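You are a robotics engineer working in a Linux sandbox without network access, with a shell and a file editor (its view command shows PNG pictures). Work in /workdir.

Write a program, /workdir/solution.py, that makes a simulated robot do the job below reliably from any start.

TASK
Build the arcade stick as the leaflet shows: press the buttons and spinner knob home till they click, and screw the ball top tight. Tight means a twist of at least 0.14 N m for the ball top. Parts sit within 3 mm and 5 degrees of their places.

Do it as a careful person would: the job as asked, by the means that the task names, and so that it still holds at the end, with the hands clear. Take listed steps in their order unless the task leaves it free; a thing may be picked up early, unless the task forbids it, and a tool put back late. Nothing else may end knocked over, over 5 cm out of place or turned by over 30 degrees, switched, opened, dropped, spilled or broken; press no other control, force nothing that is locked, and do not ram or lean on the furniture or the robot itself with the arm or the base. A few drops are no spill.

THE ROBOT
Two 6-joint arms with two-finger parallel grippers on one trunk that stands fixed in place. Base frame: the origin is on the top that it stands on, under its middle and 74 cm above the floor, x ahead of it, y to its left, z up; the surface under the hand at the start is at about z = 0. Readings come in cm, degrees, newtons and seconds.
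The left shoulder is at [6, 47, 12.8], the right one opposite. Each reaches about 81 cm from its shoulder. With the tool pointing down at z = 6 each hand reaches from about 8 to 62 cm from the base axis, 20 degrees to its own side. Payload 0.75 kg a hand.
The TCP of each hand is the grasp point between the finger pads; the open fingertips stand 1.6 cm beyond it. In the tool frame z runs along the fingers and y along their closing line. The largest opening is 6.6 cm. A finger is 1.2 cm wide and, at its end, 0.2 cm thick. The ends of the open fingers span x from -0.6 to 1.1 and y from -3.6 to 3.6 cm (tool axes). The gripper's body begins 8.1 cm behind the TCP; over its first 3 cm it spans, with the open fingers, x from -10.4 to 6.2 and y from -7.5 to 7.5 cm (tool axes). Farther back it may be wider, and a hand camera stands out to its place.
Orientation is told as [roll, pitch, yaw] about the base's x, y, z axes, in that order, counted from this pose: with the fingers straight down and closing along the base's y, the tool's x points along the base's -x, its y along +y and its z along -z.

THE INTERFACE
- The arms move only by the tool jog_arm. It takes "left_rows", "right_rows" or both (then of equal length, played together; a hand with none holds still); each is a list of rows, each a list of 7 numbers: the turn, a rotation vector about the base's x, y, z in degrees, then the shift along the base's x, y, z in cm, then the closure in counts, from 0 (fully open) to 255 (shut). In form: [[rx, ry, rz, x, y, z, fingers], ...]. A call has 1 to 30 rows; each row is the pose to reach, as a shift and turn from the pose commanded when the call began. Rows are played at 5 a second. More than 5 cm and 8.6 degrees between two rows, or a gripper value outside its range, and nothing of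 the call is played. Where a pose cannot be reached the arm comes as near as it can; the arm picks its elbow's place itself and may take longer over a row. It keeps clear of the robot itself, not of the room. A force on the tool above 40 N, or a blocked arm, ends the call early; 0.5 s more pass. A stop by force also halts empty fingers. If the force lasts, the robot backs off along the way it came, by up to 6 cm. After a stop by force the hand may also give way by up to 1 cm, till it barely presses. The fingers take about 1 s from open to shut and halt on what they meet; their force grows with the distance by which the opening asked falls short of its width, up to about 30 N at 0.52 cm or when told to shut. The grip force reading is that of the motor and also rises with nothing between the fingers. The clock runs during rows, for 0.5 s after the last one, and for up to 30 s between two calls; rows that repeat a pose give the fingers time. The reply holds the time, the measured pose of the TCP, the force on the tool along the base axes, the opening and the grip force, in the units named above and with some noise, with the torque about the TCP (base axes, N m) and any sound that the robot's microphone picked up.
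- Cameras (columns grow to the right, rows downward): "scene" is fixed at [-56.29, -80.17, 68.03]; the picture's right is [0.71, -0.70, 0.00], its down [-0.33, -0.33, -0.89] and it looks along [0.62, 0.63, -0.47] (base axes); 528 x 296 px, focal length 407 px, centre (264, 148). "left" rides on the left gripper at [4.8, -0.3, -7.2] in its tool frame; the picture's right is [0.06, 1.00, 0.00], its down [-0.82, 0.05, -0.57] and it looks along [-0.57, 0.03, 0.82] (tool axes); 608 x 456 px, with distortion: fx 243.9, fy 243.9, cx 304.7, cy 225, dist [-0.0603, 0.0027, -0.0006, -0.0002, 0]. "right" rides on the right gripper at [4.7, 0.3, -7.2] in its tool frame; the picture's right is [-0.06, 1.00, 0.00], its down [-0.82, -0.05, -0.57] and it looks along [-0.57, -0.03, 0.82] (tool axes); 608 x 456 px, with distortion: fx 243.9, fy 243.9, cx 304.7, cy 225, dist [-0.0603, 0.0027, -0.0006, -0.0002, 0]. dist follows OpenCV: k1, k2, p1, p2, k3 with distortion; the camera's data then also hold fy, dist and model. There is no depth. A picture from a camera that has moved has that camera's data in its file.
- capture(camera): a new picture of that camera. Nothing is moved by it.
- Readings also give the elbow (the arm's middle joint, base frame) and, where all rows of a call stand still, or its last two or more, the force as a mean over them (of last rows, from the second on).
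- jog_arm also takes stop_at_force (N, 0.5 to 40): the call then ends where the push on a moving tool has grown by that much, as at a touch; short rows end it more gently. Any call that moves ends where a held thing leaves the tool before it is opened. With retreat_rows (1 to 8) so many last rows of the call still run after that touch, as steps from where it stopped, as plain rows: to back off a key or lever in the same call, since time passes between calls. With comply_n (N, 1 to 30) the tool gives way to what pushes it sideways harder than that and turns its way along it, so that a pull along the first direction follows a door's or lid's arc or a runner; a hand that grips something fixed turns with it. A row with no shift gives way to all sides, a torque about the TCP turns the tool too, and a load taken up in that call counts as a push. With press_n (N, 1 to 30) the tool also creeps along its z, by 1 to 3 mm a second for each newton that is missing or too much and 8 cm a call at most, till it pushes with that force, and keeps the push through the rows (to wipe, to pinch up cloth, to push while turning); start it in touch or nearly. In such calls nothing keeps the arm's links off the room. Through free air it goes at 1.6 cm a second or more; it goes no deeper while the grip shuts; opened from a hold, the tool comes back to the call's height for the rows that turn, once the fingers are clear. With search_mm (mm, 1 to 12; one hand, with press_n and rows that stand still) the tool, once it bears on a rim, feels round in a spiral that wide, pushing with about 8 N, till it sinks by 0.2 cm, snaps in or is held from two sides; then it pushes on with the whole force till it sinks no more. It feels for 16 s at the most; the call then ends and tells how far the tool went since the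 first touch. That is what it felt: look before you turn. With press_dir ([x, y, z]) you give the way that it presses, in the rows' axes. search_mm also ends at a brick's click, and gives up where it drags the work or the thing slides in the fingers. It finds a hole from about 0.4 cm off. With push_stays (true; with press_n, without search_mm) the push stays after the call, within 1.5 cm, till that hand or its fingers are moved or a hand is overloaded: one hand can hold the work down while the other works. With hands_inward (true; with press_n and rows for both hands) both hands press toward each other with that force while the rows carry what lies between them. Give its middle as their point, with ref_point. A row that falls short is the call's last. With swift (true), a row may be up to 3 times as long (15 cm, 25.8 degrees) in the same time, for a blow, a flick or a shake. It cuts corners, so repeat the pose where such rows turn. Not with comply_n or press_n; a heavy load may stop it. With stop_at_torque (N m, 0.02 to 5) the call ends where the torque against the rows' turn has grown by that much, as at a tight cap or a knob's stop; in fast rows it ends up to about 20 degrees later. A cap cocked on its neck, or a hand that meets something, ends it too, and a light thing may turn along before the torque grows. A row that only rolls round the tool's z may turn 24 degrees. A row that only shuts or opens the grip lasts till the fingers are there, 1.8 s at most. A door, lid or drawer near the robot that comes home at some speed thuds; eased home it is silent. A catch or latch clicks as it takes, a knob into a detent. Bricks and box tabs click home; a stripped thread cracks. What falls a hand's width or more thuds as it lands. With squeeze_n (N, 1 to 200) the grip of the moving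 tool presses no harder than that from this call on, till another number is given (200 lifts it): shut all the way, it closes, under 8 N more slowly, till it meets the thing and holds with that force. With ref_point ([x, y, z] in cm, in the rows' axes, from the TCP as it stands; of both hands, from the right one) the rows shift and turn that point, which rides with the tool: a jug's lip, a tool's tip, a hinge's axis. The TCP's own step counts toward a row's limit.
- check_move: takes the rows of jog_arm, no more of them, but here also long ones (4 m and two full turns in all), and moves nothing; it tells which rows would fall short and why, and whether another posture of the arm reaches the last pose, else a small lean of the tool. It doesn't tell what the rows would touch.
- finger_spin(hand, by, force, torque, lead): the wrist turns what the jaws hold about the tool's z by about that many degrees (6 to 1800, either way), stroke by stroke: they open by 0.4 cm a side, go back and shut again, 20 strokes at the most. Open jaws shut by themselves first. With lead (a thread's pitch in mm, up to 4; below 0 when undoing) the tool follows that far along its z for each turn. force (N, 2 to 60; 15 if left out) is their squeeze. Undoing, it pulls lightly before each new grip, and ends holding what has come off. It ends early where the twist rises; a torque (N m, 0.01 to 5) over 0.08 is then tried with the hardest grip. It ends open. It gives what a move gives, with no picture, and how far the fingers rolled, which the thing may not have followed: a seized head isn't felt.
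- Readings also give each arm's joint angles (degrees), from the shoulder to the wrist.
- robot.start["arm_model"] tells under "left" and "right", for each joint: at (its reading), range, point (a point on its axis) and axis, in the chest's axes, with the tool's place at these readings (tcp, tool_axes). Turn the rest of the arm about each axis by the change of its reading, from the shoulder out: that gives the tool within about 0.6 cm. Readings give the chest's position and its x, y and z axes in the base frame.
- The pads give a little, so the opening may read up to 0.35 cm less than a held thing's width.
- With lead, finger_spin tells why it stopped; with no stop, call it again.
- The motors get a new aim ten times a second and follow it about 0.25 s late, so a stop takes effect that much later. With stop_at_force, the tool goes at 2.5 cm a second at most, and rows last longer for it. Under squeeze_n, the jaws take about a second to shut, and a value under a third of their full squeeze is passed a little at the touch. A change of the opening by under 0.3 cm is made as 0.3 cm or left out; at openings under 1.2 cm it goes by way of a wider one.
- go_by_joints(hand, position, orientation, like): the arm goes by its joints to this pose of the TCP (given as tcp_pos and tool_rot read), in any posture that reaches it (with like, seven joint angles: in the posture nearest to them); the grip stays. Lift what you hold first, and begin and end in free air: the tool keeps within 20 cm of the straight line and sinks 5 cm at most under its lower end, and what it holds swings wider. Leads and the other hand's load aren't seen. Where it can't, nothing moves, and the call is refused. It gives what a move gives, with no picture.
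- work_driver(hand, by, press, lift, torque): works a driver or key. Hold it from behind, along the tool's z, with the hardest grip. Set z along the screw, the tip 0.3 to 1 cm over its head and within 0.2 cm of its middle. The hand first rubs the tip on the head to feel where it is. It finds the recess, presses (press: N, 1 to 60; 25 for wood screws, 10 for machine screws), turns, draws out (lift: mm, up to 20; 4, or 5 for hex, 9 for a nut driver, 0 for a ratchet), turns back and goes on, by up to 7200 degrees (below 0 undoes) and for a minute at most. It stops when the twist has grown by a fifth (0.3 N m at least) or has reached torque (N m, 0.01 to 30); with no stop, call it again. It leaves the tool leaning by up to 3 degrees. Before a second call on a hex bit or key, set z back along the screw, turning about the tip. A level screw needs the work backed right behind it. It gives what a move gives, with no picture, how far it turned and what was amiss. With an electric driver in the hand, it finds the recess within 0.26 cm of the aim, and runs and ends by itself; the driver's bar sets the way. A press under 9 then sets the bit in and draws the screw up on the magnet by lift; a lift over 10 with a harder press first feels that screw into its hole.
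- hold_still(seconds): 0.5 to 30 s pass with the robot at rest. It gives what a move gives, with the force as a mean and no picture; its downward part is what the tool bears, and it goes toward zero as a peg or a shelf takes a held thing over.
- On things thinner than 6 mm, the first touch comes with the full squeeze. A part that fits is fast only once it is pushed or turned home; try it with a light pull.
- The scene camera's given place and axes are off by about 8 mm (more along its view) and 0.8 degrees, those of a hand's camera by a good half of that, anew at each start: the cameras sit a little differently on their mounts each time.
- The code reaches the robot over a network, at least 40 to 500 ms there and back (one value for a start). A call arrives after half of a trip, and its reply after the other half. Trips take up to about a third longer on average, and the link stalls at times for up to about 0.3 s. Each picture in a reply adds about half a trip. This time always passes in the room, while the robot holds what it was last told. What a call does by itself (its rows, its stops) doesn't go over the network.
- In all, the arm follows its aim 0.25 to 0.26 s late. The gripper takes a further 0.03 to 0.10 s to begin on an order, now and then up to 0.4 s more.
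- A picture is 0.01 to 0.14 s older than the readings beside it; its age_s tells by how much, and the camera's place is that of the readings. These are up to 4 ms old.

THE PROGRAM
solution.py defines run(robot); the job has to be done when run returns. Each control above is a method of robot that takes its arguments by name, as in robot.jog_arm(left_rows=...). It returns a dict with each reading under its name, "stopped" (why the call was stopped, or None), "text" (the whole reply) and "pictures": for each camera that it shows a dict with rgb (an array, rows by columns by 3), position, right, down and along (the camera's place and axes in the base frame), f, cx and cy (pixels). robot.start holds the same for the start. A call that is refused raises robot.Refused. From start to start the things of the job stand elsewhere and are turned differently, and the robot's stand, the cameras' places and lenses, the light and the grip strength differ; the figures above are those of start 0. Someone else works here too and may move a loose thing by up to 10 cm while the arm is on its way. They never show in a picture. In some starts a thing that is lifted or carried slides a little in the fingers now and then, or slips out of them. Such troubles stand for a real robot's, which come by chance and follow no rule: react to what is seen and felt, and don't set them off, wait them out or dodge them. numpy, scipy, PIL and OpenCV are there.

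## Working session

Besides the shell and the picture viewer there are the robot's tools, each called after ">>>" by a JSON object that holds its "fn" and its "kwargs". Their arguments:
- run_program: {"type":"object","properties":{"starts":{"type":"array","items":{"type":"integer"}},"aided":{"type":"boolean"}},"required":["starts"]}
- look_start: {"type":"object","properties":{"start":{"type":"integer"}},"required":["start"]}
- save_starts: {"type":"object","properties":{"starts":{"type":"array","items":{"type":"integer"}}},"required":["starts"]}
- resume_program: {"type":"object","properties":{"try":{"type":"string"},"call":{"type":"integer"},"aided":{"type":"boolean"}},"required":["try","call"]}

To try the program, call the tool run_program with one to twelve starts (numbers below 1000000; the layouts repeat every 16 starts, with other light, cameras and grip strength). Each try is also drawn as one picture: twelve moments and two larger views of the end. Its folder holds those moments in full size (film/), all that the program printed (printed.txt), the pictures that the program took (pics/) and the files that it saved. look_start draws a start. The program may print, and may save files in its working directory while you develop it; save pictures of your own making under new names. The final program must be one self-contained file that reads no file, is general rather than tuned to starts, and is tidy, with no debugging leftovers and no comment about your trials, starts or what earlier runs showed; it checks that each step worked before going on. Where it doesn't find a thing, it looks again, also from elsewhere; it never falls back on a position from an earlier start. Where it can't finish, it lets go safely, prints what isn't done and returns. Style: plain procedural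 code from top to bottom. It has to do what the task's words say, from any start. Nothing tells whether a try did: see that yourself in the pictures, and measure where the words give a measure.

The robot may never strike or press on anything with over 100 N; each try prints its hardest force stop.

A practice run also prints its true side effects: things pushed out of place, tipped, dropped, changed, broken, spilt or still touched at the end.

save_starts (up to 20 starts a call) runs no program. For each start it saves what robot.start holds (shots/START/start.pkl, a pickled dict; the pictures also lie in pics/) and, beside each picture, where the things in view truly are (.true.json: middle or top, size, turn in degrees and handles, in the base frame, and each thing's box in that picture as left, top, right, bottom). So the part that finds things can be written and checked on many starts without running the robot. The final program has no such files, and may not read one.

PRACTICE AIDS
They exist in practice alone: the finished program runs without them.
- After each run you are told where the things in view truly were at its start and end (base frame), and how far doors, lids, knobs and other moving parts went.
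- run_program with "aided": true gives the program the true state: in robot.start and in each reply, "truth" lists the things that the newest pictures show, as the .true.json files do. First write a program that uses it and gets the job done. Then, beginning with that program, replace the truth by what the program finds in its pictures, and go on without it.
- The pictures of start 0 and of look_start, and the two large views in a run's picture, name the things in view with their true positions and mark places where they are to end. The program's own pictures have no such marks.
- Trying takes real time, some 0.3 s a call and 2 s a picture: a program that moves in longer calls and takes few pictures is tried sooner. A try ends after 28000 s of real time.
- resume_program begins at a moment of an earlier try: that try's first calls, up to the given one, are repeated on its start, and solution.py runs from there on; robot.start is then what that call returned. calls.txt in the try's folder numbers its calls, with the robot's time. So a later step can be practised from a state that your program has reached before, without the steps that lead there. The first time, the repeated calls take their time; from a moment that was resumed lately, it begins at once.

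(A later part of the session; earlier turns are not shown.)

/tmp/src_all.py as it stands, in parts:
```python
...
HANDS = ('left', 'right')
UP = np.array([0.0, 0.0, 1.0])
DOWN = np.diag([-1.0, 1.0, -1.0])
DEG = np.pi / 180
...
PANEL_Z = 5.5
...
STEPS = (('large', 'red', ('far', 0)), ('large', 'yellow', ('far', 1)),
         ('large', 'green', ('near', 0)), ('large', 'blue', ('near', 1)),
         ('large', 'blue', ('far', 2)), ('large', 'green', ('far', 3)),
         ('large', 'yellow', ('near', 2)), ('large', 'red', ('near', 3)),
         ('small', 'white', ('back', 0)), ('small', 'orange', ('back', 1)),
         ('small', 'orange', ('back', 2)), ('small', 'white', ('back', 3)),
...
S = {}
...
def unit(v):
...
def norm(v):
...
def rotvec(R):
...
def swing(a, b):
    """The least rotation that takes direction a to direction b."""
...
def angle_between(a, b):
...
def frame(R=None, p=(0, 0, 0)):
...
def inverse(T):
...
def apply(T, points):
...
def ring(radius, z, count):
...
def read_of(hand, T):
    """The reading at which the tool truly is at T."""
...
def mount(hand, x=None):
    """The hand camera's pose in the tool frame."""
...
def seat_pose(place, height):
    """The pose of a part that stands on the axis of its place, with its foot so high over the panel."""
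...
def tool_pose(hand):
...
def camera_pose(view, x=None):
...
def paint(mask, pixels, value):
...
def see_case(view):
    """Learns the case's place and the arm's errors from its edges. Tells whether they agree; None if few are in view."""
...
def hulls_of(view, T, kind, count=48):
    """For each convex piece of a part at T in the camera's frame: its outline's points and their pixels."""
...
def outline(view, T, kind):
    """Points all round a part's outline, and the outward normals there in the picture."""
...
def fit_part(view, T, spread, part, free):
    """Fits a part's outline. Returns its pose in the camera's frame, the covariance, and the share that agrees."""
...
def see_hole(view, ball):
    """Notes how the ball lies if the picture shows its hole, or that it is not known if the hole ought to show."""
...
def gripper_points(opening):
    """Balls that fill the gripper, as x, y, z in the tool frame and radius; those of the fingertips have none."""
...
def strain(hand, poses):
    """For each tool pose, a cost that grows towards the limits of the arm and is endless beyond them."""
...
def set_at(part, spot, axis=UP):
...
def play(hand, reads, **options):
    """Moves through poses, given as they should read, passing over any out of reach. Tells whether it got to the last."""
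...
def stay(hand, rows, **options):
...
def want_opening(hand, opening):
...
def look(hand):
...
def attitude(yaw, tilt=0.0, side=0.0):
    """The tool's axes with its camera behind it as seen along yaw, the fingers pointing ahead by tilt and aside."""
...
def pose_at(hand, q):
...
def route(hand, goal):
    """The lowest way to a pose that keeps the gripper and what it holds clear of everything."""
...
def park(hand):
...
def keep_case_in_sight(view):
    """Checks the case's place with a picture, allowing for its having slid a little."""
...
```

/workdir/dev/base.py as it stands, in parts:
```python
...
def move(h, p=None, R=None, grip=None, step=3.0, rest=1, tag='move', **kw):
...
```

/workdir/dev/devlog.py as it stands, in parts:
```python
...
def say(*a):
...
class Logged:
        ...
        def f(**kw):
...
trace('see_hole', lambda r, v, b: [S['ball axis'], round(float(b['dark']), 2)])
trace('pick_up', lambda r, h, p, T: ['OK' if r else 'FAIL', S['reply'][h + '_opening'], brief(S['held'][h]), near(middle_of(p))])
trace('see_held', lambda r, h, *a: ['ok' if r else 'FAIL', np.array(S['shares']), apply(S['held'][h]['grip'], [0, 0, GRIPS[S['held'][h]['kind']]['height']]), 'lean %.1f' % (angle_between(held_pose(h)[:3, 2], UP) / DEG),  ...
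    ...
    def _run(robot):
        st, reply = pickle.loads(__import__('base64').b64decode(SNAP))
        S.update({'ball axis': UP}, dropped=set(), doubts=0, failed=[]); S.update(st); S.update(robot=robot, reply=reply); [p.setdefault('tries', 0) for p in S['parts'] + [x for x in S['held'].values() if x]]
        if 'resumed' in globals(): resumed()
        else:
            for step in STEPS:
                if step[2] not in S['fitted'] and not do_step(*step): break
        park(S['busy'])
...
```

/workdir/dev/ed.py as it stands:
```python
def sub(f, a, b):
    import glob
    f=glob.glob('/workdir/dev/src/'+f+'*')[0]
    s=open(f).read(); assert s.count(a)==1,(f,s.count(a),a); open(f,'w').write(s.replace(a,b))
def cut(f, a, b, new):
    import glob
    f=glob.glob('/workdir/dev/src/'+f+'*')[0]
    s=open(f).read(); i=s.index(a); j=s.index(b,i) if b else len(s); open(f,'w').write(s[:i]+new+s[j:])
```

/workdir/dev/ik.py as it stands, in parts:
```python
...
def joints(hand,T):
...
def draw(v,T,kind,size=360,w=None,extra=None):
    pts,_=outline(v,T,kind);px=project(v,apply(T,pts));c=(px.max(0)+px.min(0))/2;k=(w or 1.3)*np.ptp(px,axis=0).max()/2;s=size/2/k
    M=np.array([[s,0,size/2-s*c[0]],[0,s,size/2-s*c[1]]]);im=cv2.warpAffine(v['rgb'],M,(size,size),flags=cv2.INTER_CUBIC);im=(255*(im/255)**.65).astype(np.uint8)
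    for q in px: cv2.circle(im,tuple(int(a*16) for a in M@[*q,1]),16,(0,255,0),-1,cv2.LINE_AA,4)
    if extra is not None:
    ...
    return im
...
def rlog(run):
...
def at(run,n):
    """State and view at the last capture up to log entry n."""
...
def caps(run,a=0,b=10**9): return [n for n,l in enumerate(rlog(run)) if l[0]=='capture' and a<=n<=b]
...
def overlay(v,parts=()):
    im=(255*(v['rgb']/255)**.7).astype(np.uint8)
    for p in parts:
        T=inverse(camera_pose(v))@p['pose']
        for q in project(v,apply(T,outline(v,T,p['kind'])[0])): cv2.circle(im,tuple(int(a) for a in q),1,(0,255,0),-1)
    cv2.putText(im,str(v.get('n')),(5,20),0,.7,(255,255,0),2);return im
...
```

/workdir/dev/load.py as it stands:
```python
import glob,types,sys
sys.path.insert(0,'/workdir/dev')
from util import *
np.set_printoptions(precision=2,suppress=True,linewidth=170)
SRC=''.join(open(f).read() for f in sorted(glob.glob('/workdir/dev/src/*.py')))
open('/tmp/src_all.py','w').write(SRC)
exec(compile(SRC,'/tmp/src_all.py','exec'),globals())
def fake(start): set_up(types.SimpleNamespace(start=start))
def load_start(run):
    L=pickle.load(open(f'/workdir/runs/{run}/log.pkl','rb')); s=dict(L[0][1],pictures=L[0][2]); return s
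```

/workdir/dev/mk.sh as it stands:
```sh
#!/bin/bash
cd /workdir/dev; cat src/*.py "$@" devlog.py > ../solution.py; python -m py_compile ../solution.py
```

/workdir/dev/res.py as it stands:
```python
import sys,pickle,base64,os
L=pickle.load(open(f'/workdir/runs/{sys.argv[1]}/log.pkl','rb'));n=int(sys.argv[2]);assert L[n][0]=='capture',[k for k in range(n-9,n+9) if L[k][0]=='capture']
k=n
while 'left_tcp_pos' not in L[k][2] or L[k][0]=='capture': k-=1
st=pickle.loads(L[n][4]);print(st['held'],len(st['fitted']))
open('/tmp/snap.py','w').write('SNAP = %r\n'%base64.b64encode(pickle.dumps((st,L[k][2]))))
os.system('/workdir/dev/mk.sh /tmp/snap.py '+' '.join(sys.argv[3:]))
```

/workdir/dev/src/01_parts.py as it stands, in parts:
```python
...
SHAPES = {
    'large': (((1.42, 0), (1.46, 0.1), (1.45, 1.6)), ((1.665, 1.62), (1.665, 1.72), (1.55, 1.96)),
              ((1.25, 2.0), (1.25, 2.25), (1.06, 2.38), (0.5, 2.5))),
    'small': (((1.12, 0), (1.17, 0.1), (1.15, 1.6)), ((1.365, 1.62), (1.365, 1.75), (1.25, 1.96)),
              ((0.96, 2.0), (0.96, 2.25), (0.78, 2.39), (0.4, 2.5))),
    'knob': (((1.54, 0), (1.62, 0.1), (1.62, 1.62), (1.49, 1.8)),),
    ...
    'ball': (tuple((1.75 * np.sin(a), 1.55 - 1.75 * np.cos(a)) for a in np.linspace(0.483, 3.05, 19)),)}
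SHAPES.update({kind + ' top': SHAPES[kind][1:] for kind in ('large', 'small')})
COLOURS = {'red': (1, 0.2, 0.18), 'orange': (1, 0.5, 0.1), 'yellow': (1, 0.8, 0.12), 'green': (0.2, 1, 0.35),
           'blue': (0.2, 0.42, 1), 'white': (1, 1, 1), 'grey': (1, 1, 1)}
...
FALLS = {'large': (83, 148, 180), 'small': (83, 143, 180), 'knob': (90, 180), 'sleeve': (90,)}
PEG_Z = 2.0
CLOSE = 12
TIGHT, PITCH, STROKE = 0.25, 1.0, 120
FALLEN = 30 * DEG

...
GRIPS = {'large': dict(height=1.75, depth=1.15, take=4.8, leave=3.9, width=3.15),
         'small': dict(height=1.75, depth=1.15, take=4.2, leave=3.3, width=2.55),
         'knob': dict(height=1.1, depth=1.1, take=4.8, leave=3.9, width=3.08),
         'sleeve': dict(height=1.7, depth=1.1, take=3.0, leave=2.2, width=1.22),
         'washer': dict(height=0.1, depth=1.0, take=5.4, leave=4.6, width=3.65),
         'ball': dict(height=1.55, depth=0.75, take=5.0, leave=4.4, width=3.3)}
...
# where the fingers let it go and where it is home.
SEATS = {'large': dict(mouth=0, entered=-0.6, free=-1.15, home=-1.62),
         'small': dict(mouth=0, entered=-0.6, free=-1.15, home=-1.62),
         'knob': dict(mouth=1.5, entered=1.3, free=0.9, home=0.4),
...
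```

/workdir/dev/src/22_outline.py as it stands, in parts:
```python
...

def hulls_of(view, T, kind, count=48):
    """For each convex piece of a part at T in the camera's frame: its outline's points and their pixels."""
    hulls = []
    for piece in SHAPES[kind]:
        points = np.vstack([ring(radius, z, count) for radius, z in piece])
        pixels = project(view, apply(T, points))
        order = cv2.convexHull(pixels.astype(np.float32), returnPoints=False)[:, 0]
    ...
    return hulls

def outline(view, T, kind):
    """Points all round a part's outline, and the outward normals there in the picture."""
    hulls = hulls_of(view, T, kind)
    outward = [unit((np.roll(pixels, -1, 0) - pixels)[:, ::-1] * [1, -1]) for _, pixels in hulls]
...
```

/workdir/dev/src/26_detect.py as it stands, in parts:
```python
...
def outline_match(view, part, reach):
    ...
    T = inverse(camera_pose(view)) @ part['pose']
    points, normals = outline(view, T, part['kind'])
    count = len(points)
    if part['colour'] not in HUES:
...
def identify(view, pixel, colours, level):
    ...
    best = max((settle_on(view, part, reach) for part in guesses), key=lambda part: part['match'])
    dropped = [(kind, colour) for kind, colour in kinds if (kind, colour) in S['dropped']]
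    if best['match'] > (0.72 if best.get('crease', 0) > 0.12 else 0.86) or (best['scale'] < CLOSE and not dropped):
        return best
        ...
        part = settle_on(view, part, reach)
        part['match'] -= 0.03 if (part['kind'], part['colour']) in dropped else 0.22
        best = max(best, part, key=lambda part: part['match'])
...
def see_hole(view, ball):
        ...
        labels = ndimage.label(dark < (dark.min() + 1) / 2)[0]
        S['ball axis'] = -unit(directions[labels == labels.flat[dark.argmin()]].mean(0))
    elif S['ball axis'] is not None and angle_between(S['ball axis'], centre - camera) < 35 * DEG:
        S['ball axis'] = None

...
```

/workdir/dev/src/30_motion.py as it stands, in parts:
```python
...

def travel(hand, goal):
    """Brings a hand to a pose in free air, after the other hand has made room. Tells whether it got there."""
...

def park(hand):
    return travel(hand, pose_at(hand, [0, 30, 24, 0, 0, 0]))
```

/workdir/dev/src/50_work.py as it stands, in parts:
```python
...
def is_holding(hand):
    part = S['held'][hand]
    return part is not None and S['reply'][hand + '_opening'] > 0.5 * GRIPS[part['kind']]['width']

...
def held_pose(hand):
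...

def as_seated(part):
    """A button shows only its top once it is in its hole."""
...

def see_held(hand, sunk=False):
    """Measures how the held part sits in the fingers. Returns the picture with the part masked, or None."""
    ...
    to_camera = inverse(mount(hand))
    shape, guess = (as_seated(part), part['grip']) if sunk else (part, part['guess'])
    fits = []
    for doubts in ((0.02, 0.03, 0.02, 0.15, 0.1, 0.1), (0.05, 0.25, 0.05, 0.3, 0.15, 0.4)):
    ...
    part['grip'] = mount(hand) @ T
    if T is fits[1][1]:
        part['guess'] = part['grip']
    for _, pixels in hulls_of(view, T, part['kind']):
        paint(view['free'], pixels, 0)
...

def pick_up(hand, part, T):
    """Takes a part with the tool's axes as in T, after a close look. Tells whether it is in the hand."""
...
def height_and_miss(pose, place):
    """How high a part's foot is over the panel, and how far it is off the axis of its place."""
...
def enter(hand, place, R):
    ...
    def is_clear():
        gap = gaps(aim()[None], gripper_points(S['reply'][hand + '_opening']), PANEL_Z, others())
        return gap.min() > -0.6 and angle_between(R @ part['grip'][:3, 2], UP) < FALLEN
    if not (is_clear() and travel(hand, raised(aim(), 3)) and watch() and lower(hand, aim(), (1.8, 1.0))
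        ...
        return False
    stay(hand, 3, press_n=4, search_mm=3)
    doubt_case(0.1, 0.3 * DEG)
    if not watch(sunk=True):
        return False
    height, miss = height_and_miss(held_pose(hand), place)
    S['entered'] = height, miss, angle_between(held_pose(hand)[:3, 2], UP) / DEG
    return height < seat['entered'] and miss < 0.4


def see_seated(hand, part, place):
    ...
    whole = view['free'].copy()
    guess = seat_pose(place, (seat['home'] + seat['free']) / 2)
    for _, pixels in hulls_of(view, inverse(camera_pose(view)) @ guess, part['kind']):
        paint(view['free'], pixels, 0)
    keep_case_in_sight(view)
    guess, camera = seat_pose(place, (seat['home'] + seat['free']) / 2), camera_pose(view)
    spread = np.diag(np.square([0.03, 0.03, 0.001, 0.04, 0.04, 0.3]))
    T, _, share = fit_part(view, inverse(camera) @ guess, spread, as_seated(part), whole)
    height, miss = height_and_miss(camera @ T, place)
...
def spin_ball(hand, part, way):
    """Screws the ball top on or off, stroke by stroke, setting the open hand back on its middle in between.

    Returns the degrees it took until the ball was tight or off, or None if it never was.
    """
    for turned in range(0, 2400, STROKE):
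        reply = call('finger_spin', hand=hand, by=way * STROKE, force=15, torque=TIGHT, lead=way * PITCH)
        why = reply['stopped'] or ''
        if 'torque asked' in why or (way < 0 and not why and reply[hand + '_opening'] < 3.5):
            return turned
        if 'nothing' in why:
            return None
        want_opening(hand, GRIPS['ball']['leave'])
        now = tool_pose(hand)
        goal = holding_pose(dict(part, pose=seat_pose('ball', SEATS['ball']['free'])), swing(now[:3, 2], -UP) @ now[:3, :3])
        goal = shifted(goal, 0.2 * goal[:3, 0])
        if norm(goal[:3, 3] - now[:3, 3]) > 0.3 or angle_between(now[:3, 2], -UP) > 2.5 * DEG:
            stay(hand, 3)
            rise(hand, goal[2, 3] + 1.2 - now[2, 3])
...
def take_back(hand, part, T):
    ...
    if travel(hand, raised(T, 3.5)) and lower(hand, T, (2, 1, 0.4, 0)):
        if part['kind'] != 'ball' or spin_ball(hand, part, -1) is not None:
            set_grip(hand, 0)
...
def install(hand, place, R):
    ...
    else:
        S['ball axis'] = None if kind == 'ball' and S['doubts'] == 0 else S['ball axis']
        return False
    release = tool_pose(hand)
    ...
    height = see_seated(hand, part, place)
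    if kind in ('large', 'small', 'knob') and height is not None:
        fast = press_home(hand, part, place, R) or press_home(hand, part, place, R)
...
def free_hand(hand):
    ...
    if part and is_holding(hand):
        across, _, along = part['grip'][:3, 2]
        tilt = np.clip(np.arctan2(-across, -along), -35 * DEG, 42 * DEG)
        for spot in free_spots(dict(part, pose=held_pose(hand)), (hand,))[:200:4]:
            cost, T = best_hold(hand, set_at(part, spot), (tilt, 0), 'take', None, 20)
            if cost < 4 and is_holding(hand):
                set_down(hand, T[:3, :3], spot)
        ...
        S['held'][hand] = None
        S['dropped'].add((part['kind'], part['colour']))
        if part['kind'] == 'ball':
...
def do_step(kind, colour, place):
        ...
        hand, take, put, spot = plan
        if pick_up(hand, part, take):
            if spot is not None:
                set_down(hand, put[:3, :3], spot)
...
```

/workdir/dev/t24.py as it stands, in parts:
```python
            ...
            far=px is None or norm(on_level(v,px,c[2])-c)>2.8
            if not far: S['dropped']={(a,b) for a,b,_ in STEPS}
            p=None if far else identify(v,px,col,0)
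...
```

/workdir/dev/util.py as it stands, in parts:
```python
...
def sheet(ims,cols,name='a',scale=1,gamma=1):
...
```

```bash
cd /workdir/dev; ./sy 023_start4 0 999 220
```

```text
1 see_held ok [0.88 0.88] [0.28 0.01 0.66] lean 1.1 (dust , [34.8, -3.4, 5.7], 0)
 2 finger_spin {hand: right, by: 120, force: 15, torque: 0.25, lead: 1.0} fingers rolled: 120.0 strokes: 2
 2 1566.5 [ 0.17 -0.14 5.06] 0.6 117.8 5.11 [0.5, 1.3, 1.1]
 3 finger_spin {hand: right, by: 120, force: 15, torque: 0.25, lead: 1.0} fingers rolled: 120.0 strokes: 3
 3 1590.8 [0.14 0.16 5.2 ] 0.4 117.1 4.93 [0.9, 2.5, 1.3]
 4 finger_spin {hand: right, by: 120, force: 15, torque: 0.25, lead: 1.0} fingers rolled: 120.0 strokes: 2
 4 1607.5 [-0.1 0.15 5.31] 0.7 116.7 5.11 [0.5, 0.8, -0.2]
 5 finger_spin {hand: right, by: 120, force: 15, torque: 0.25, lead: 1.0} fingers rolled: 120.0 strokes: 2
 5 1624.2 [-0.05 -0.05 5.3 ] 0.8 116.3 5.11 [-1.4, -1.0, -1.6]
 6 finger_spin {hand: right, by: 120, force: 15, torque: 0.25, lead: 1.0} fingers rolled: 120.0 strokes: 2
 6 1640.6 [-0.1 -0.12 5.07] 1.0 116.0 5.08 [-2.4, -2.4, -0.1]
 7 finger_spin {hand: right, by: 120, force: 15, torque: 0.25, lead: 1.0} fingers rolled: 120.0 strokes: 2
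 7 1656.9 [0.07 0.01 5.18] 0.9 115.3 5.08 [-0.4, 0.0, 0.0]
 8 finger_spin {hand: right, by: 120, force: 15, torque: 0.25, lead: 1.0} fingers rolled: 120.0 strokes: 2
 8 1673.3 [-0.01 -0.05 5.03] 1.3 115.2 5.08 [0.0, 1.1, 1.1]
 9 finger_spin {hand: right, by: 120, force: 15, torque: 0.25, lead: 1.0} fingers rolled: 120.0 strokes: 2
 9 1690.5 [ 0.04 -0.03 5.12] 1.3 115.1 5.08 [1.3, 2.3, 1.5]
 10 finger_spin {hand: right, by: 120, force: 15, torque: 0.25, lead: 1.0} fingers rolled: 120.0 strokes: 2
 10 1708.7 [0.05 0.04 5.31] 1.4 114.7 5.08 [0.4, 0.9, -1.0]
 11 finger_spin {hand: right, by: 120, force: 15, torque: 0.25, lead: 1.0} fingers rolled: 120.0 strokes: 2
 11 1725.4 [ 0. -0.01 5.1 ] 1.5 113.6 5.08 [3.0, 3.0, 0.5]
 12 finger_spin {hand: right, by: 120, force: 15, torque: 0.25, lead: 1.0} fingers rolled: 120.0 strokes: 2
 12 1742.2 [-0.1 0.12 4.97] 1.5 113.3 5.08 [-0.4, -1.1, -0.3]
 18 finger_spin {hand: right, by: 120, force: 15, torque: 0.25, lead: 1.0} fingers rolled: 120.0 strokes: 2
 18 1765.5 [-0.03 0.03 5.21] 0.5 141.3 5.08 [-0.6, -1.5, 0.1]
 19 finger_spin {hand: right, by: 120, force: 15, torque: 0.25, lead: 1.0} fingers rolled: 0.0 strokes: 2 stopped: the twist at the wrist rose to the torque asked for
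 19 1786.6 [-0.22 0.11 5.31] 0.3 86.7 5.11 [1.1, 0.6, 0.7]
on 1440
22 see_seated OK [0.01 0.03 0.96] (shaft, [34.7, -3.5, 6.9], 0)
[] [{name: arcade stick case, centre: [35.7, -13.4, 4.6], size: [32.4, 20.4, 9.1], yaw: -91.0, tilt: 0, foot_top_z: [0.0, 9.1]}]
 29 finger_spin {hand: right, by: -120, force: 15, torque: 0.25, lead: -1.0} fingers rolled: -120.0 strokes: 3
 29 1821.0 [-0.06 0.13 5.3 ] 1.6 -121.6 5.15 [2.9, 2.9, 0.4]
 30 finger_spin {hand: right, by: -120, force: 15, torque: 0.25, lead: -1.0} fingers rolled: -120.0 strokes: 2
 30 1839.5 [-0.02 0.14 5.54] 1.6 -120.3 5.08 [1.0, 1.2, 0.3]
 31 finger_spin {hand: right, by: -120, force: 15, torque: 0.25, lead: -1.0} fingers rolled: -120.0 strokes: 2
 31 1858.6 [-0.01 0.14 5.72] 1.7 -118.9 5.08 [1.7, 2.5, 1.2]
 37 finger_spin {hand: right, by: -120, force: 15, torque: 0.25, lead: -1.0} fingers rolled: -120.0 strokes: 2
 37 1883.1 [0.08 0.01 4.65] 1.2 -119.0 5.08 [2.0, 3.0, 1.1]
 43 finger_spin {hand: right, by: -120, force: 15, torque: 0.25, lead: -1.0} fingers rolled: -120.0 strokes: 2
 43 1920.5 [-0.18 -0.06 4.28] 0.2 -117.3 6.59 [-2.4, -2.5, -0.5]
 49 finger_spin {hand: right, by: -120, force: 15, torque: 0.25, lead: -1.0} fingers rolled: -120.0 strokes: 2
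 49 1946.1 [-0.12 -0.09 5.34] 0.3 -116.4 5.08 [0.1, 0.0, 0.3]
 50 finger_spin {hand: right, by: -120, force: 15, torque: 0.25, lead: -1.0} fingers rolled: -120.0 strokes: 2
 50 1964.9 [-0.02 0. 5.34] 0.4 -115.2 5.08 [0.7, 0.8, -0.7]
 51 finger_spin {hand: right, by: -120, force: 15, torque: 0.25, lead: -1.0} fingers rolled: -120.0 strokes: 2
 51 1984.4 [-0.06 -0.09 5.44] 0.7 -113.8 5.08 [-0.7, 0.4, 0.2]
 52 finger_spin {hand: right, by: -120, force: 15, torque: 0.25, lead: -1.0} fingers rolled: -120.0 strokes: 2
 52 2004.2 [-0.14 -0.06 5.45] 0.8 -112.4 5.08 [-1.5, -2.4, -1.0]
 53 finger_spin {hand: right, by: -120, force: 15, torque: 0.25, lead: -1.0} fingers rolled: -120.0 strokes: 2
 53 2023.7 [-0.04 0.04 5.49] 0.8 -110.8 5.08 [1.8, 2.5, 1.8]
 54 finger_spin {hand: right, by: -120, force: 15, torque: 0.25, lead: -1.0} fingers rolled: -120.0 strokes: 2
 54 2042.4 [-0.06 -0.06 5.41] 0.9 -109.3 5.08 [-1.4, -2.8, -0.6]
 55 finger_spin {hand: right, by: -120, force: 15, torque: 0.25, lead: -1.0} fingers rolled: -120.0 strokes: 2
 55 2061.6 [-0.03 -0.02 5.38] 1.0 -108.0 5.08 [-0.2, -0.3, -0.3]
 56 finger_spin {hand: right, by: -120, force: 15, torque: 0.25, lead: -1.0} fingers rolled: -120.0 strokes: 2
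 56 2081.2 [-0.16 0.02 5.79] 1.3 -106.8 5.08 [-0.1, 0.3, -0.3]
 62 finger_spin {hand: right, by: -120, force: 15, torque: 0.25, lead: -1.0} fingers rolled: -120.0 strokes: 2
 62 2106.6 [-0.07 -0.08 5.15] 0.5 -135.6 4.97 [-0.8, -1.8, -0.6]
 63 finger_spin {hand: right, by: -120, force: 15, torque: 0.25, lead: -1.0} fingers rolled: -120.0 strokes: 2
 63 2132.1 [-0.05 -0.03 5.32] 0.7 -135.1 4.97 [-0.2, -2.5, -1.1]
 64 finger_spin {hand: right, by: -120, force: 15, torque: 0.25, lead: -1.0} fingers rolled: -120.0 strokes: 2
 64 2157.8 [-0.14 -0.02 5.58] 0.9 -134.4 5.08 [-0.6, -0.3, 0.1]
 65 finger_spin {hand: right, by: -120, force: 15, torque: 0.25, lead: -1.0} fingers rolled: -120.0 strokes: 2
 65 2184.6 [-0.15 -0.05 5.8 ] 1.1 -133.4 5.08 [-0.4, -1.3, -1.3]
 71 finger_spin {hand: right, by: -120, force: 15, torque: 0.25, lead: -1.0} fingers rolled: -120.0 strokes: 2
 71 2216.7 [-0.11 -0.09 5.39] 0.4 -133.3 5.08 [-0.8, -0.6, -1.3]
 72 finger_spin {hand: right, by: -120, force: 15, torque: 0.25, lead: -1.0} fingers rolled: -120.0 strokes: 2
 72 2244.6 [-0.1 -0.11 6.13] 0.2 -132.8 5.08 [-1.4, -1.4, -1.8]
 77 finger_spin {hand: right, by: -120, force: 15, torque: 0.25, lead: -1.0} fingers rolled: -120.0 strokes: 2
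 77 2274.8 [-0.14 -0.02 6.1 ] 1.2 -132.6 5.11 [-2.4, -3.2, -1.3]
holding True
83 see_held FAIL [0.31 0.34] [0.28 0.01 0.66] lean 0.5 (dust , [34.6, -3.5, 5.7], 0)
[] [{name: arcade stick case, centre: [35.6, -13.4, 4.6], size: [32.4, 20.4, 9.1], yaw: -90.0, tilt: 0, foot_top_z: [0.0, 9.1]}]
86 see_held FAIL [0.42 0.29] [0.28 0.01 0.66] lean 3.5 (dust , [34.6, -3.5, 5.7], 0)
86 enter FAIL 0
89 see_held FAIL [0.37 0.42] [0.28 0.01 0.66] lean 1.4 (dust , [34.6, -3.5, 5.7], 0)
89 enter FAIL 0
92 see_held FAIL [0.38 0.38] [0.28 0.01 0.66] lean 1.0 (dust , [34.6, -3.5, 5.7], 0)
92 enter FAIL 0
False
[] [{name: arcade stick case, centre: [35.6, -13.4, 4.6], size: [32.4, 20.4, 9.1], yaw: -90.0, tilt: 0, foot_top_z: [0.0, 9.1]}]
```

```bash
cd /workdir/dev; python - <<'EOF'
from ed import *
sub('01',"SHAPES.update({kind + ' top': SHAPES[kind][1:] for kind in ('large', 'small')})\n","")
sub('22','''def hulls_of(view, T, kind, count=48):
    """For each convex piece of a part at T in the camera's frame: its outline's points and their pixels."""
    hulls = []
    for piece in SHAPES[kind]:
        points = np.vstack([ring(radius, z, count) for radius, z in piece])
''','''def hulls_of(view, T, part):
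    """For each convex piece of a part at T in the camera's frame: its outline's points and their pixels.

    What is sunk into the panel is left out.
    """
    hulls = []
    for piece in SHAPES[part['kind']]:
        points = np.vstack([ring(radius, max(z, part.get('sunk', 0)), 48) for radius, z in piece])
''')
sub('22','def outline(view, T, kind):','def outline(view, T, part):')
sub('22','hulls = hulls_of(view, T, kind)','hulls = hulls_of(view, T, part)')
sub('22',"""    points, normals = outline(view, T, part['kind'])
    pixels""","""    points, normals = outline(view, T, part)
    pixels""")
sub('22',"""    points, normals = outline(view, T, part['kind'])
    reaches""","""    points, normals = outline(view, T, part)
    reaches""")
sub('26',"outline(view, T, part['kind'])","outline(view, T, part)")
cut('50','def as_seated','def see_held','')
sub('50',"""    shape, guess = (as_seated(part), part['grip']) if sunk else (part, part['guess'])
""","""    shape, guess = part, part['guess']
    if sunk:
        shape, guess = dict(part, sunk=PANEL_Z - held_pose(hand)[2, 3]), part['grip']
""")
sub('50',"hulls_of(view, T, part['kind'])","hulls_of(view, T, shape)")
sub('50',"""    guess = seat_pose(place, (seat['home'] + seat['free']) / 2)
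    for _, pixels in hulls_of(view, inverse(camera_pose(view)) @ guess, part['kind']):
        paint(view['free'], pixels, 0)
    keep_case_in_sight(view)
    guess, camera = seat_pose(place, (seat['home'] + seat['free']) / 2), camera_pose(view)
""","""    expected = seat['free' if part['kind'] in CLICKING else 'home']
    shape = dict(part, sunk=-expected)
    for _, pixels in hulls_of(view, inverse(camera_pose(view)) @ seat_pose(place, expected), shape):
        paint(view['free'], pixels, 0)
    keep_case_in_sight(view)
    guess, camera = seat_pose(place, expected), camera_pose(view)
""")
sub('50',"spread, as_seated(part), whole)","spread, shape, whole)")
sub('50',"if kind in ('large', 'small', 'knob') and height","if kind in CLICKING and height")
sub('01',"PEG_Z = 2.0\n","CLICKING = ('large', 'small', 'knob')\nPEG_Z = 2.0\n")
sub('50',"return part is not None and S['reply']","return part is not None and S['grip'][hand] > 250 and S['reply']")
sub('50','''        if 'torque asked' in why or (way < 0 and not why and reply[hand + '_opening'] < 3.5):
            return turned
        if 'nothing' in why:
            return None
        want_opening(hand, GRIPS['ball']['leave'])
''','''        want_opening(hand, GRIPS['ball']['leave'])
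        if 'torque asked' in why:
            return turned
        if 'nothing' in why:
            break
''')
sub('50',"Returns the degrees it took until the ball was tight or off, or None if it never was.","Returns after how many degrees the twist rose, or None if it never did.")
sub('50',"spin_ball(hand, part, -1) is not None","spin_ball(hand, part, -1) is None")
sub('50',"range(0, 2400, STROKE)","range(0, 2100, STROKE)")
EOF
sed -i "s/outline(v,T,kind)/outline(v,T,dict(kind=kind))/; s/outline(v,T,p\['kind'\])/outline(v,T,p)/" ik.py
cat > t27.py <<'EOF'
from ik import *
import re,ik
G=see_held.__globals__
def setlook(v): G['look']=lambda h:v
ims=[]
for run in sys.argv[1:]:
    txt=open(f'/workdir/runs/{run}/say.txt').read();rows=[]
    for m in re.finditer(r'^(\d+) \d+s enter (\w+) \[(.*)\]',txt,re.M):
        n=int(m[1]);v=at(run,n);h=v['hand'];part=S['held'][h]
        if part['kind'] not in('large','small'): continue
        place=next(p for _,_,p in STEPS if p not in S['fitted']);setlook(v)
        r=see_held(h,True);r and see_case(r);hm=height_and_miss(held_pose(h),place);lean=angle_between(held_pose(h)[:3,2],UP)/DEG
        t=min([t for t in v['truth'] if 'button' in t['name']],key=lambda t:norm(np.array(t['centre'])-seat_pose(place,.5)[:3,3]))
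        rows.append((hm[0]-(t['centre'][2]-1.25-5.5),hm[1],lean,t['tilt'],*S['shares']))
        if m[2]!='OK' or lean>5 or hm[1]>.25 or t['tilt']>4:
            print(run,n,m[2],m[3],'->',np.array(rows[-1]),t['centre'][2]);T=inverse(mount(h))@part['grip'];ims.append(draw(v,T,part['kind'],220))
    print(run,np.percentile(rows,[10,50,90],axis=0).tolist().__repr__()[:0],*np.percentile(rows,[10,50,90],axis=0))
sheet(ims,6)
EOF
python t27.py 022_start1 022_start4 022_start10 022_start14 020_start1 020_start4
```

```text
022_start1 350 FAIL -1.31  0.49 11.65 -> [-0.02  0.14  0.55  0.    0.84  0.8 ] 5.7
022_start1 362 FAIL -1.41  0.81 19.16 -> [-0.25  0.79 18.87  1.    0.65  0.9 ] 5.6
022_start1 400 FAIL -1.27  0.62 13.93 -> [0.05 0.1  0.52 1.   0.77 0.78] 5.7
022_start1 412 OK -1.22  0.35  6.9  -> [-0.08  0.36  7.08  0.    0.63  0.92] 5.6
022_start1  [-0.05  0.1   0.53  0.    0.65  0.76] [0.03 0.14 1.67 1.   0.79 0.81] [0.1  0.31 5.09 2.6  0.93 0.94]
022_start4 326 OK -1.1   0.12  1.38 -> [-0.37  0.42  8.63  7.    0.62  0.76] 5.7
022_start4 499 FAIL -1.24  0.45 11.57 -> [-0.12  0.11  0.71  7.    0.75  0.71] 5.8
022_start4 511 OK -0.69  0.34  0.61 -> [-0.36  0.34  0.55 15.    0.71  0.68] 6.4
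022_start4  [-0.29  0.05  0.65  0.3   0.72  0.7 ] [0.08 0.11 1.34 1.   0.83 0.86] [0.15 0.3  2.42 7.   0.9  0.91]
022_start10 244 OK -0.65  0.17  6.77 -> [0.06 0.16 9.43 8.   0.63 0.91] 6.1
022_start10  [-0.    0.05  0.45  1.    0.64  0.71] [0.05 0.11 0.87 1.5  0.81 0.82] [0.06 0.15 1.5  3.9  0.88 0.91]
022_start14  [-0.    0.03  0.35  0.    0.72  0.74] [0.06 0.05 0.7  1.   0.83 0.81] [0.11 0.09 1.16 2.9  0.91 0.87]
020_start1 68 OK -0.76  0.27 11.26 -> [-0.2   0.12  0.83  9.    0.71  0.82] 5.9
020_start1 260 OK -0.94  0.13  0.94 -> [0.13 0.13 1.01 6.   0.56 0.61] 5.7
020_start1  [-0.05  0.07  0.44  0.    0.66  0.65] [0.04 0.14 0.91 1.   0.76 0.79] [0.09 0.17 2.34 6.3  0.88 0.88]
020_start4 107 FAIL -0.31  0.17 18.5  -> [ 0.33  0.3   7.87 15.    0.63  0.75] 6.3
020_start4 119 OK -0.91  0.25  0.82 -> [0.03 0.25 0.81 9.   0.69 0.76] 5.8
020_start4 189 OK -1.13  0.27 14.65 -> [-0.17  0.27 14.61  5.    0.67  0.81] 5.8
020_start4 325 FAIL -0.06  0.67 19.78 -> [-0.1   0.38  0.69 15.    0.78  0.8 ] 6.7
020_start4 393 FAIL -0.28  0.14 13.21 -> [ 0.05  0.23  0.42 14.    0.71  0.8 ] 6.3
020_start4 557 FAIL -0.24  0.09 16.   -> [ 0.11  0.32  0.86 17.    0.67  0.69] 6.3
020_start4 569 OK -1.21  0.22 10.27 -> [ 0.04  0.23 10.4   2.    0.69  0.87] 5.5
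020_start4  [-0.05  0.04  0.56  1.    0.67  0.75] [0.05 0.12 1.2  3.   0.77 0.8 ] [ 0.14  0.31  9.14 15.    0.88  0.9 ]
```

View /workdir/pics/a.png

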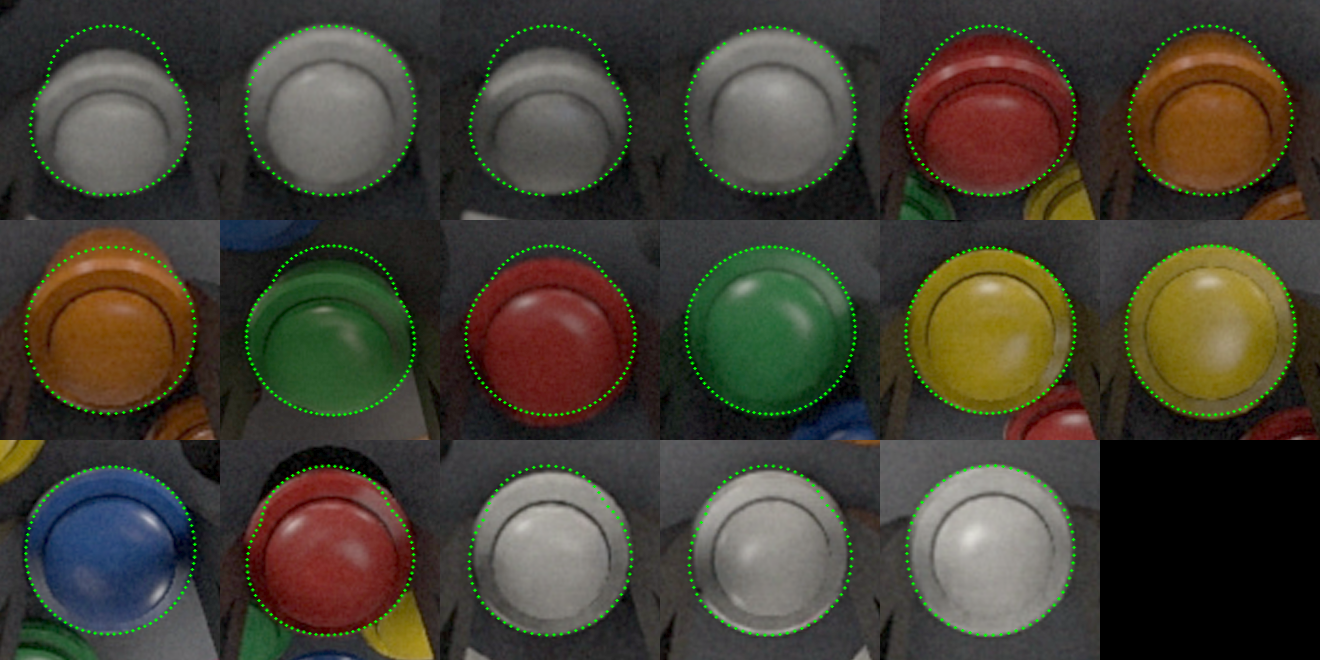

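```bash
cd /workdir/dev; cat > t28.py <<'EOF'
from ik import *
import re
for run in sys.argv[1:]:
    L=rlog(run);out=[]
    for n,(name,kw,r,*_) in enumerate(L):
        if 'search_mm' in kw:
            h='left' if 'left_rows' in kw else 'right';m=re.search(r'touch: \[(.*?)\]',r['text'])
            w=np.array(eval(m[1])) if m else np.zeros(3);dz=r[h+'_tcp_pos'][2]-L[n-1][2][h+'_tcp_pos'][2]
            st=pickle.loads(L[n+1][4]);k=st['held'][h]['kind']
            t=min([t for t in L[n+1][2]['truth'] if t['size'][0]<5 and t['centre'][2]>5.3] or [dict(centre=[0,0,0],tilt=-1)],key=lambda t:norm(np.array(t['centre'])-r[h+'_tcp_pos']))
            out.append('%s%s touch%.1f xy%.1f %ds t%d'%(k[:2],'S' if 'sank' in r['text'] else '-' if not r['stopped'] else '?',dz-w[2],norm(w[:2]),r['time_s']-L[n-1][2]['time_s'],t['tilt']))
    print(run,' | '.join(out))
EOF
python t28.py 022_start1 022_start4 022_start10 022_start14 020_start4
```

```text
022_start1 la- touch-1.1 xy0.1 18s t1 | laS touch-0.3 xy0.0 3s t1 | laS touch-0.2 xy0.3 6s t1 | la- touch-1.2 xy0.0 18s t2 | la- touch-1.2 xy0.1 18s t1 | la- touch-1.0 xy0.1 18s t4 | laS touch-0.2 xy0.1 4s t0 | la- touch-0.9 xy0.1 18s t3 | sm- touch-1.4 xy0.1 18s t0 | smS touch-0.4 xy0.2 5s t1 | sm- touch-1.1 xy0.1 18s t1 | smS touch-1.0 xy0.0 3s t0 | smS touch-0.3 xy0.0 3s t1 | sm- touch-1.2 xy0.2 18s t2 | sm- touch-1.2 xy0.1 18s t2 | knS touch-0.2 xy1.5 14s t13 | knS touch-0.5 xy0.1 10s t6 | slS touch-1.1 xy0.0 5s t3 | wa- touch-1.9 xy0.1 18s t0 | ba- touch-0.6 xy0.1 17s t0
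022_start4 laS touch-0.3 xy0.1 4s t0 | laS touch-0.3 xy0.0 3s t2 | laS touch-0.3 xy0.0 3s t1 | laS touch-0.5 xy0.1 5s t1 | la- touch-1.3 xy0.2 18s t3 | laS touch-0.2 xy0.1 5s t2 | laS touch-0.2 xy0.0 3s t1 | laS touch-0.4 xy0.0 6s t7 | smS touch-0.1 xy0.1 4s t1 | smS touch-0.4 xy0.0 5s t0 | sm- touch-1.4 xy0.1 18s t7 | sm- touch-0.5 xy0.5 17s t15 | sm- touch-1.4 xy0.1 18s t1 | sm- touch-1.4 xy0.0 19s t1 | knS touch-0.2 xy0.0 4s t8 | slS touch-1.2 xy0.1 7s t6 | wa- touch-1.5 xy0.1 19s t0 | baS touch-0.3 xy0.1 10s t0
022_start10 laS touch-0.1 xy0.1 6s t1 | laS touch-0.1 xy0.2 9s t4 | laS touch-0.4 xy0.3 9s t1 | laS touch-0.2 xy0.3 5s t3 | laS touch-0.1 xy0.0 5s t1 | laS touch-0.0 xy0.6 17s t8 | laS touch-0.2 xy0.2 13s t2 | laS touch-0.1 xy0.0 4s t-1 | smS touch-0.2 xy0.1 3s t1 | smS touch-0.2 xy0.0 4s t1 | smS touch-0.6 xy0.0 3s t2 | sm- touch-1.3 xy0.1 19s t2 | knS touch-0.3 xy0.7 7s t26 | kn- touch-0.7 xy0.1 17s t0 | slS touch-0.3 xy0.2 19s t1 | waS touch-0.3 xy0.1 7s t0 | ba- touch-0.3 xy0.9 12s t0 | baS touch-0.1 xy1.5 13s t0 | baS touch-0.1 xy1.5 12s t0 | baS touch-0.2 xy1.9 13s t78 | ba- touch-0.1 xy0.8 10s t77 | ba- touch-0.0 xy0.9 10s t77 | ba- touch-0.8 xy0.1 17s t0
022_start14 la- touch-1.2 xy0.0 18s t0 | la- touch-1.3 xy0.1 18s t1 | laS touch-0.3 xy0.0 4s t0 | laS touch-0.1 xy0.1 6s t0 | laS touch-0.4 xy0.0 3s t3 | laS touch-0.2 xy0.1 6s t1 | la- touch-1.2 xy0.1 18s t0 | la- touch-1.4 xy0.1 18s t2 | sm- touch-1.3 xy0.1 18s t1 | sm- touch-1.2 xy0.1 18s t1 | smS touch-0.6 xy0.0 2s t1 | smS touch-0.1 xy0.0 3s t3 | knS touch-0.4 xy0.0 3s t1 | sl- touch-3.8 xy0.1 24s t0 | wa- touch-2.2 xy0.1 19s t0 | baS touch-0.4 xy0.0 8s t0
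020_start4 la- touch-1.3 xy0.1 18s t3 | laS touch-0.0 xy0.5 8s t15 | la- touch-1.0 xy0.2 18s t9 | la- touch-1.3 xy0.1 18s t1 | laS touch-0.3 xy0.2 11s t5 | la- touch-1.3 xy0.1 18s t4 | laS touch-0.3 xy0.1 5s t3 | laS touch-0.2 xy0.1 5s t2 | la- touch-0.1 xy0.3 17s t15 | laS touch-0.3 xy0.1 7s t1 | smS touch0.0 xy0.4 8s t14 | smS touch-0.3 xy0.1 2s t3 | sm- touch-1.3 xy0.1 18s t2 | smS touch-0.0 xy0.1 7s t0 | sm- touch0.0 xy0.5 17s t17 | smS touch0.0 xy0.2 7s t2 | knS touch-0.2 xy0.3 7s t6 | slS touch-1.3 xy0.1 7s t7 | waS touch-0.4 xy0.0 7s t0
```

```bash
cd /workdir/dev; cat > t29.py <<'EOF'
from ik import *
at('022_start10',936)
for x in (20,24,28):
  for z in (24,28):
    for t in (50,60,70):
      shown=frame(attitude(-90*DEG,t*DEG),[x,0,z]);eye=apply(shown,[0,0,16]);o=[]
      for t2 in (50,60,70):
        R=attitude(90*DEG,t2*DEG);V=frame(R,eye-R@mount('right')[:3,3])
        d=np.linalg.norm(apply(V,gripper_points(6.6)[:,:3])[:,None]-apply(shown,gripper_points(3.3)[:,:3]),axis=-1).min()
        o.append('%.1f(j5 %.0f j4 %.0f d%.0f)'%(strain('right',V[None])[0],joints('right',V)[4]/DEG,joints('right',V)[3]/DEG,d))
      print(x,z,t,'%.1f'%strain('left',shown[None])[0],(joints('left',shown)[3:]/DEG).round(),*o,'eye z %.0f'%eye[2])
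EOF
python t29.py
```

```text
20 24 50 0.5 [-32.  35.  43.] 2.0(j5 23 j4 69 d4) inf(j5 26 j4 101 d7) inf(j5 35 j4 121 d7) eye z 14
20 24 60 1.3 [-57.  26.  68.] 1.6(j5 25 j4 61 d7) inf(j5 27 j4 91 d7) inf(j5 34 j4 113 d6) eye z 16
20 24 70 inf [-94.  25. 105.] 1.3(j5 29 j4 54 d7) inf(j5 28 j4 80 d6) inf(j5 33 j4 104 d5) eye z 19
20 28 50 0.3 [-28.  42.  37.] 1.2(j5 26 j4 54 d4) inf(j5 26 j4 83 d7) inf(j5 31 j4 109 d7) eye z 18
20 28 60 0.9 [-46.  31.  55.] 1.0(j5 30 j4 49 d7) 2.3(j5 28 j4 74 d7) inf(j5 31 j4 100 d6) eye z 20
20 28 70 inf [-78.  25.  86.] 0.8(j5 34 j4 44 d7) 1.8(j5 31 j4 66 d6) inf(j5 32 j4 91 d5) eye z 23
24 24 50 0.6 [-37.  39.  50.] 2.0(j5 28 j4 67 d4) inf(j5 31 j4 94 d7) inf(j5 38 j4 113 d7) eye z 14
24 24 60 1.5 [-60.  31.  73.] 1.7(j5 30 j4 62 d7) inf(j5 32 j4 86 d7) inf(j5 38 j4 106 d6) eye z 16
24 24 70 inf [-90.  30. 103.] 1.4(j5 34 j4 56 d7) inf(j5 34 j4 78 d6) inf(j5 39 j4 98 d5) eye z 19
24 28 50 0.5 [-32.  45.  44.] 1.4(j5 31 j4 56 d4) inf(j5 31 j4 80 d7) inf(j5 36 j4 102 d7) eye z 18
24 28 60 1.1 [-50.  36.  61.] 1.2(j5 35 j4 51 d7) 2.3(j5 33 j4 74 d7) inf(j5 37 j4 95 d6) eye z 20
24 28 70 inf [-77.  31.  88.] 1.0(j5 39 j4 47 d7) 1.9(j5 36 j4 67 d6) inf(j5 38 j4 88 d5) eye z 23
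28 24 50 0.7 [-40.  43.  55.] 1.9(j5 32 j4 65 d4) inf(j5 35 j4 88 d7) inf(j5 42 j4 106 d7) eye z 14
28 24 60 1.6 [-61.  36.  76.] 1.7(j5 35 j4 61 d7) inf(j5 37 j4 82 d7) inf(j5 42 j4 100 d6) eye z 16
28 24 70 inf [-87.  35. 101.] 1.4(j5 38 j4 56 d7) inf(j5 39 j4 76 d6) inf(j5 43 j4 94 d5) eye z 19
28 28 50 0.6 [-35.  49.  49.] 1.4(j5 36 j4 56 d4) inf(j5 36 j4 77 d7) inf(j5 40 j4 97 d7) eye z 18
28 28 60 1.2 [-53.  40.  66.] 1.3(j5 39 j4 52 d7) 2.2(j5 38 j4 72 d7) inf(j5 42 j4 91 d6) eye z 20
28 28 70 inf [-77.  36.  88.] 1.1(j5 43 j4 49 d7) 1.9(j5 41 j4 67 d6) inf(j5 43 j4 85 d5) eye z 23
```

```bash
cd /workdir/dev; python - <<'EOF'
from ed import *
sub('01',"FALLEN = 30 * DEG","FALLEN = 14 * DEG")
sub('01',"'large': dict(mouth=0, entered=-0.6,","'large': dict(mouth=0, entered=-0.7,")
sub('01',"'small': dict(mouth=0, entered=-0.6,","'small': dict(mouth=0, entered=-0.7,")
sub('50',"angle_between(R @ part['grip'][:3, 2], UP) < FALLEN","angle_between(R @ part['grip'][:3, 2], UP) < 25 * DEG")
sub('50',"""    if T is fits[1][1]:
""","""    if T is fits[1][1] and not sunk:
""")
sub('50',"""    stay(hand, 3, press_n=4, search_mm=3)
""","""    stay(hand, 12, press_n=3)
    if held_pose(hand)[2, 3] - PANEL_Z > seat['entered'] - 0.1:
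        stay(hand, 3, press_n=4, search_mm=3)
""")
sub('50',"""    height, miss = height_and_miss(held_pose(hand), place)
    S['entered'] = height, miss, angle_between(held_pose(hand)[:3, 2], UP) / DEG
    return height < seat['entered'] and miss < 0.4
""","""    gripped = GRIPS[part['kind']]['height']
    height, miss = height_and_miss(held_pose(hand) @ frame(None, gripped * UP), place)
    S['entered'] = height - gripped, miss, angle_between(held_pose(hand)[:3, 2], UP) / DEG
    return height - gripped < seat['entered'] and miss < 0.4
""")
cut('30','def travel','def park','''def move(hand, goal):
    """Brings a hand to a pose in free air. Tells whether it got there."""
    if not play(hand, [read_of(hand, T) for T in route(hand, goal)]):
        return False
    return norm(tool_pose(hand)[:3, 3] - goal[:3, 3]) < 3


def travel(hand, goal):
    """Moves a hand after the other has made room."""
    if S['busy'] != hand:
        park(S['busy'])
    S['busy'] = hand
    return move(hand, goal)


''')
sub('30',"    return travel(hand, pose_at(hand, [0, 30, 24, 0, 0, 0]))","    move(hand, pose_at(hand, [0, 30, 24, 0, 0, 0]))")
sub('26',"""        S['ball axis'] = -unit(directions[labels == labels.flat[dark.argmin()]].mean(0))
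""","""        S['ball axis'] = -unit(directions[labels == labels.flat[dark.argmin()]].mean(0))
        S['upset'].add(('ball', 'red'))
""")
sub('26',"""    dropped = [(kind, colour) for kind, colour in kinds if (kind, colour) in S['dropped']]""","""    upset = S['upset'].intersection(kinds)""")
sub('26',"CLOSE and not dropped)","CLOSE and not upset)")
sub('26',"in dropped else","in upset else")
sub('10',"dropped=set()","upset=set()")
sub('50',"S['dropped'].add","S['upset'].add")
sub('50',"""        S['ball axis'] = None if kind == 'ball' and S['doubts'] == 0 else S['ball axis']
""","""        S['upset'].add((kind, part['colour']))
""")
sub('50','''def pick_up(''','''def see_underside(hand):
    """Shows the held ball to the other hand's camera to see where its hole is. Tells whether it may be as thought."""
    ball, side = S['held'][hand], 1 if hand == 'left' else -1
    other, viewing = HANDS[side > 0], attitude(side * 90 * DEG, 54 * DEG)
    shown = frame(attitude(-side * 90 * DEG, 62 * DEG), [22, 0, 30])
    want_opening(other, 6.6)
    travel(hand, shown)
    move(other, frame(viewing, apply(shown, [0, 0, 16]) - viewing @ mount(other)[:3, 3]))
    view = look(other)
    camera, pose = camera_pose(view), held_pose(hand)
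    T, _, share = fit_part(view, inverse(camera) @ pose, np.diag(np.square([0.001] * 3 + [0.7] * 3)), ball, view['free'])
    if S['ball axis'] is not None:
        S['ball axis'] = pose[:3, 2]
    if share > 0.4:
        see_hole(view, dict(ball, pose=camera @ T))
    park(other)
    if S['ball axis'] is None:
        return False
    change = swing(UP, pose[:3, :3].T @ S['ball axis'])
    ball['grip'] = ball['guess'] = ball['grip'] @ frame(change, 1.55 * (UP - change @ UP))
    return norm(rotvec(change)) < 8 * DEG


def pick_up(''')
sub('50',"""        across, _, along = part['grip'][:3, 2]
        tilt = np.clip(np.arctan2(-across, -along), -35 * DEG, 42 * DEG)
""","""        side, back, _ = rotvec(swing(DOWN @ part['grip'][:3, 2], UP))
        leans = np.clip(-back, -42 * DEG, 48 * DEG), np.clip(side, -14 * DEG, 14 * DEG)
        if part['kind'] == 'ball' and S['ball axis'] is None:
            leans = -np.sign(part['guess'][0, 2] or 1) * 42 * DEG, 0
""")
sub('50',"set_at(part, spot), (tilt, 0), 'take', None, 20)","set_at(part, spot), leans, 'take', None, 20)")
sub('50',"if cost < 4 and is_holding(hand):","if cost < 5 and is_holding(hand):")
sub('50',"""        if pick_up(hand, part, take):
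""","""        if pick_up(hand, part, take) and (kind != 'ball' or (kind, colour) not in S['upset'] or see_underside(hand)):
""")
sub('50',"""        if part['kind'] == 'ball' and S['ball axis'] is None:
            leans = -np.sign(part['guess'][0, 2] or 1) * 42 * DEG, 0
""","")
EOF
sed -i "s/dropped=set()/upset=set()/; s/S\['dropped'\]/S['upset']/" devlog.py ik.py t24.py
sed -i "s/^trace('pick_up'/trace('see_underside', lambda r, h: [r, S['held'][h]['grip'][:3, 2], 'lean %.0f' % (angle_between(held_pose(h)[:3, 2], UP) \/ DEG), truth('ball') and truth('ball')[0]['tilt']])\ntrace('pick_up'/" devlog.py
python - <<'EOF'
from ik import *
print(caps('022_start10',600,612))
EOF
python res.py 022_start10 607 | tail -1 | cut -c1-100
```

```text
[604, 607, 610]
{'left': None, 'right': None} 14
```

```bash
cd /workdir/dev; python res.py 022_start10 610 | tail -1 | cut -c1-100
```

```text
{'left': None, 'right': None} 15
```

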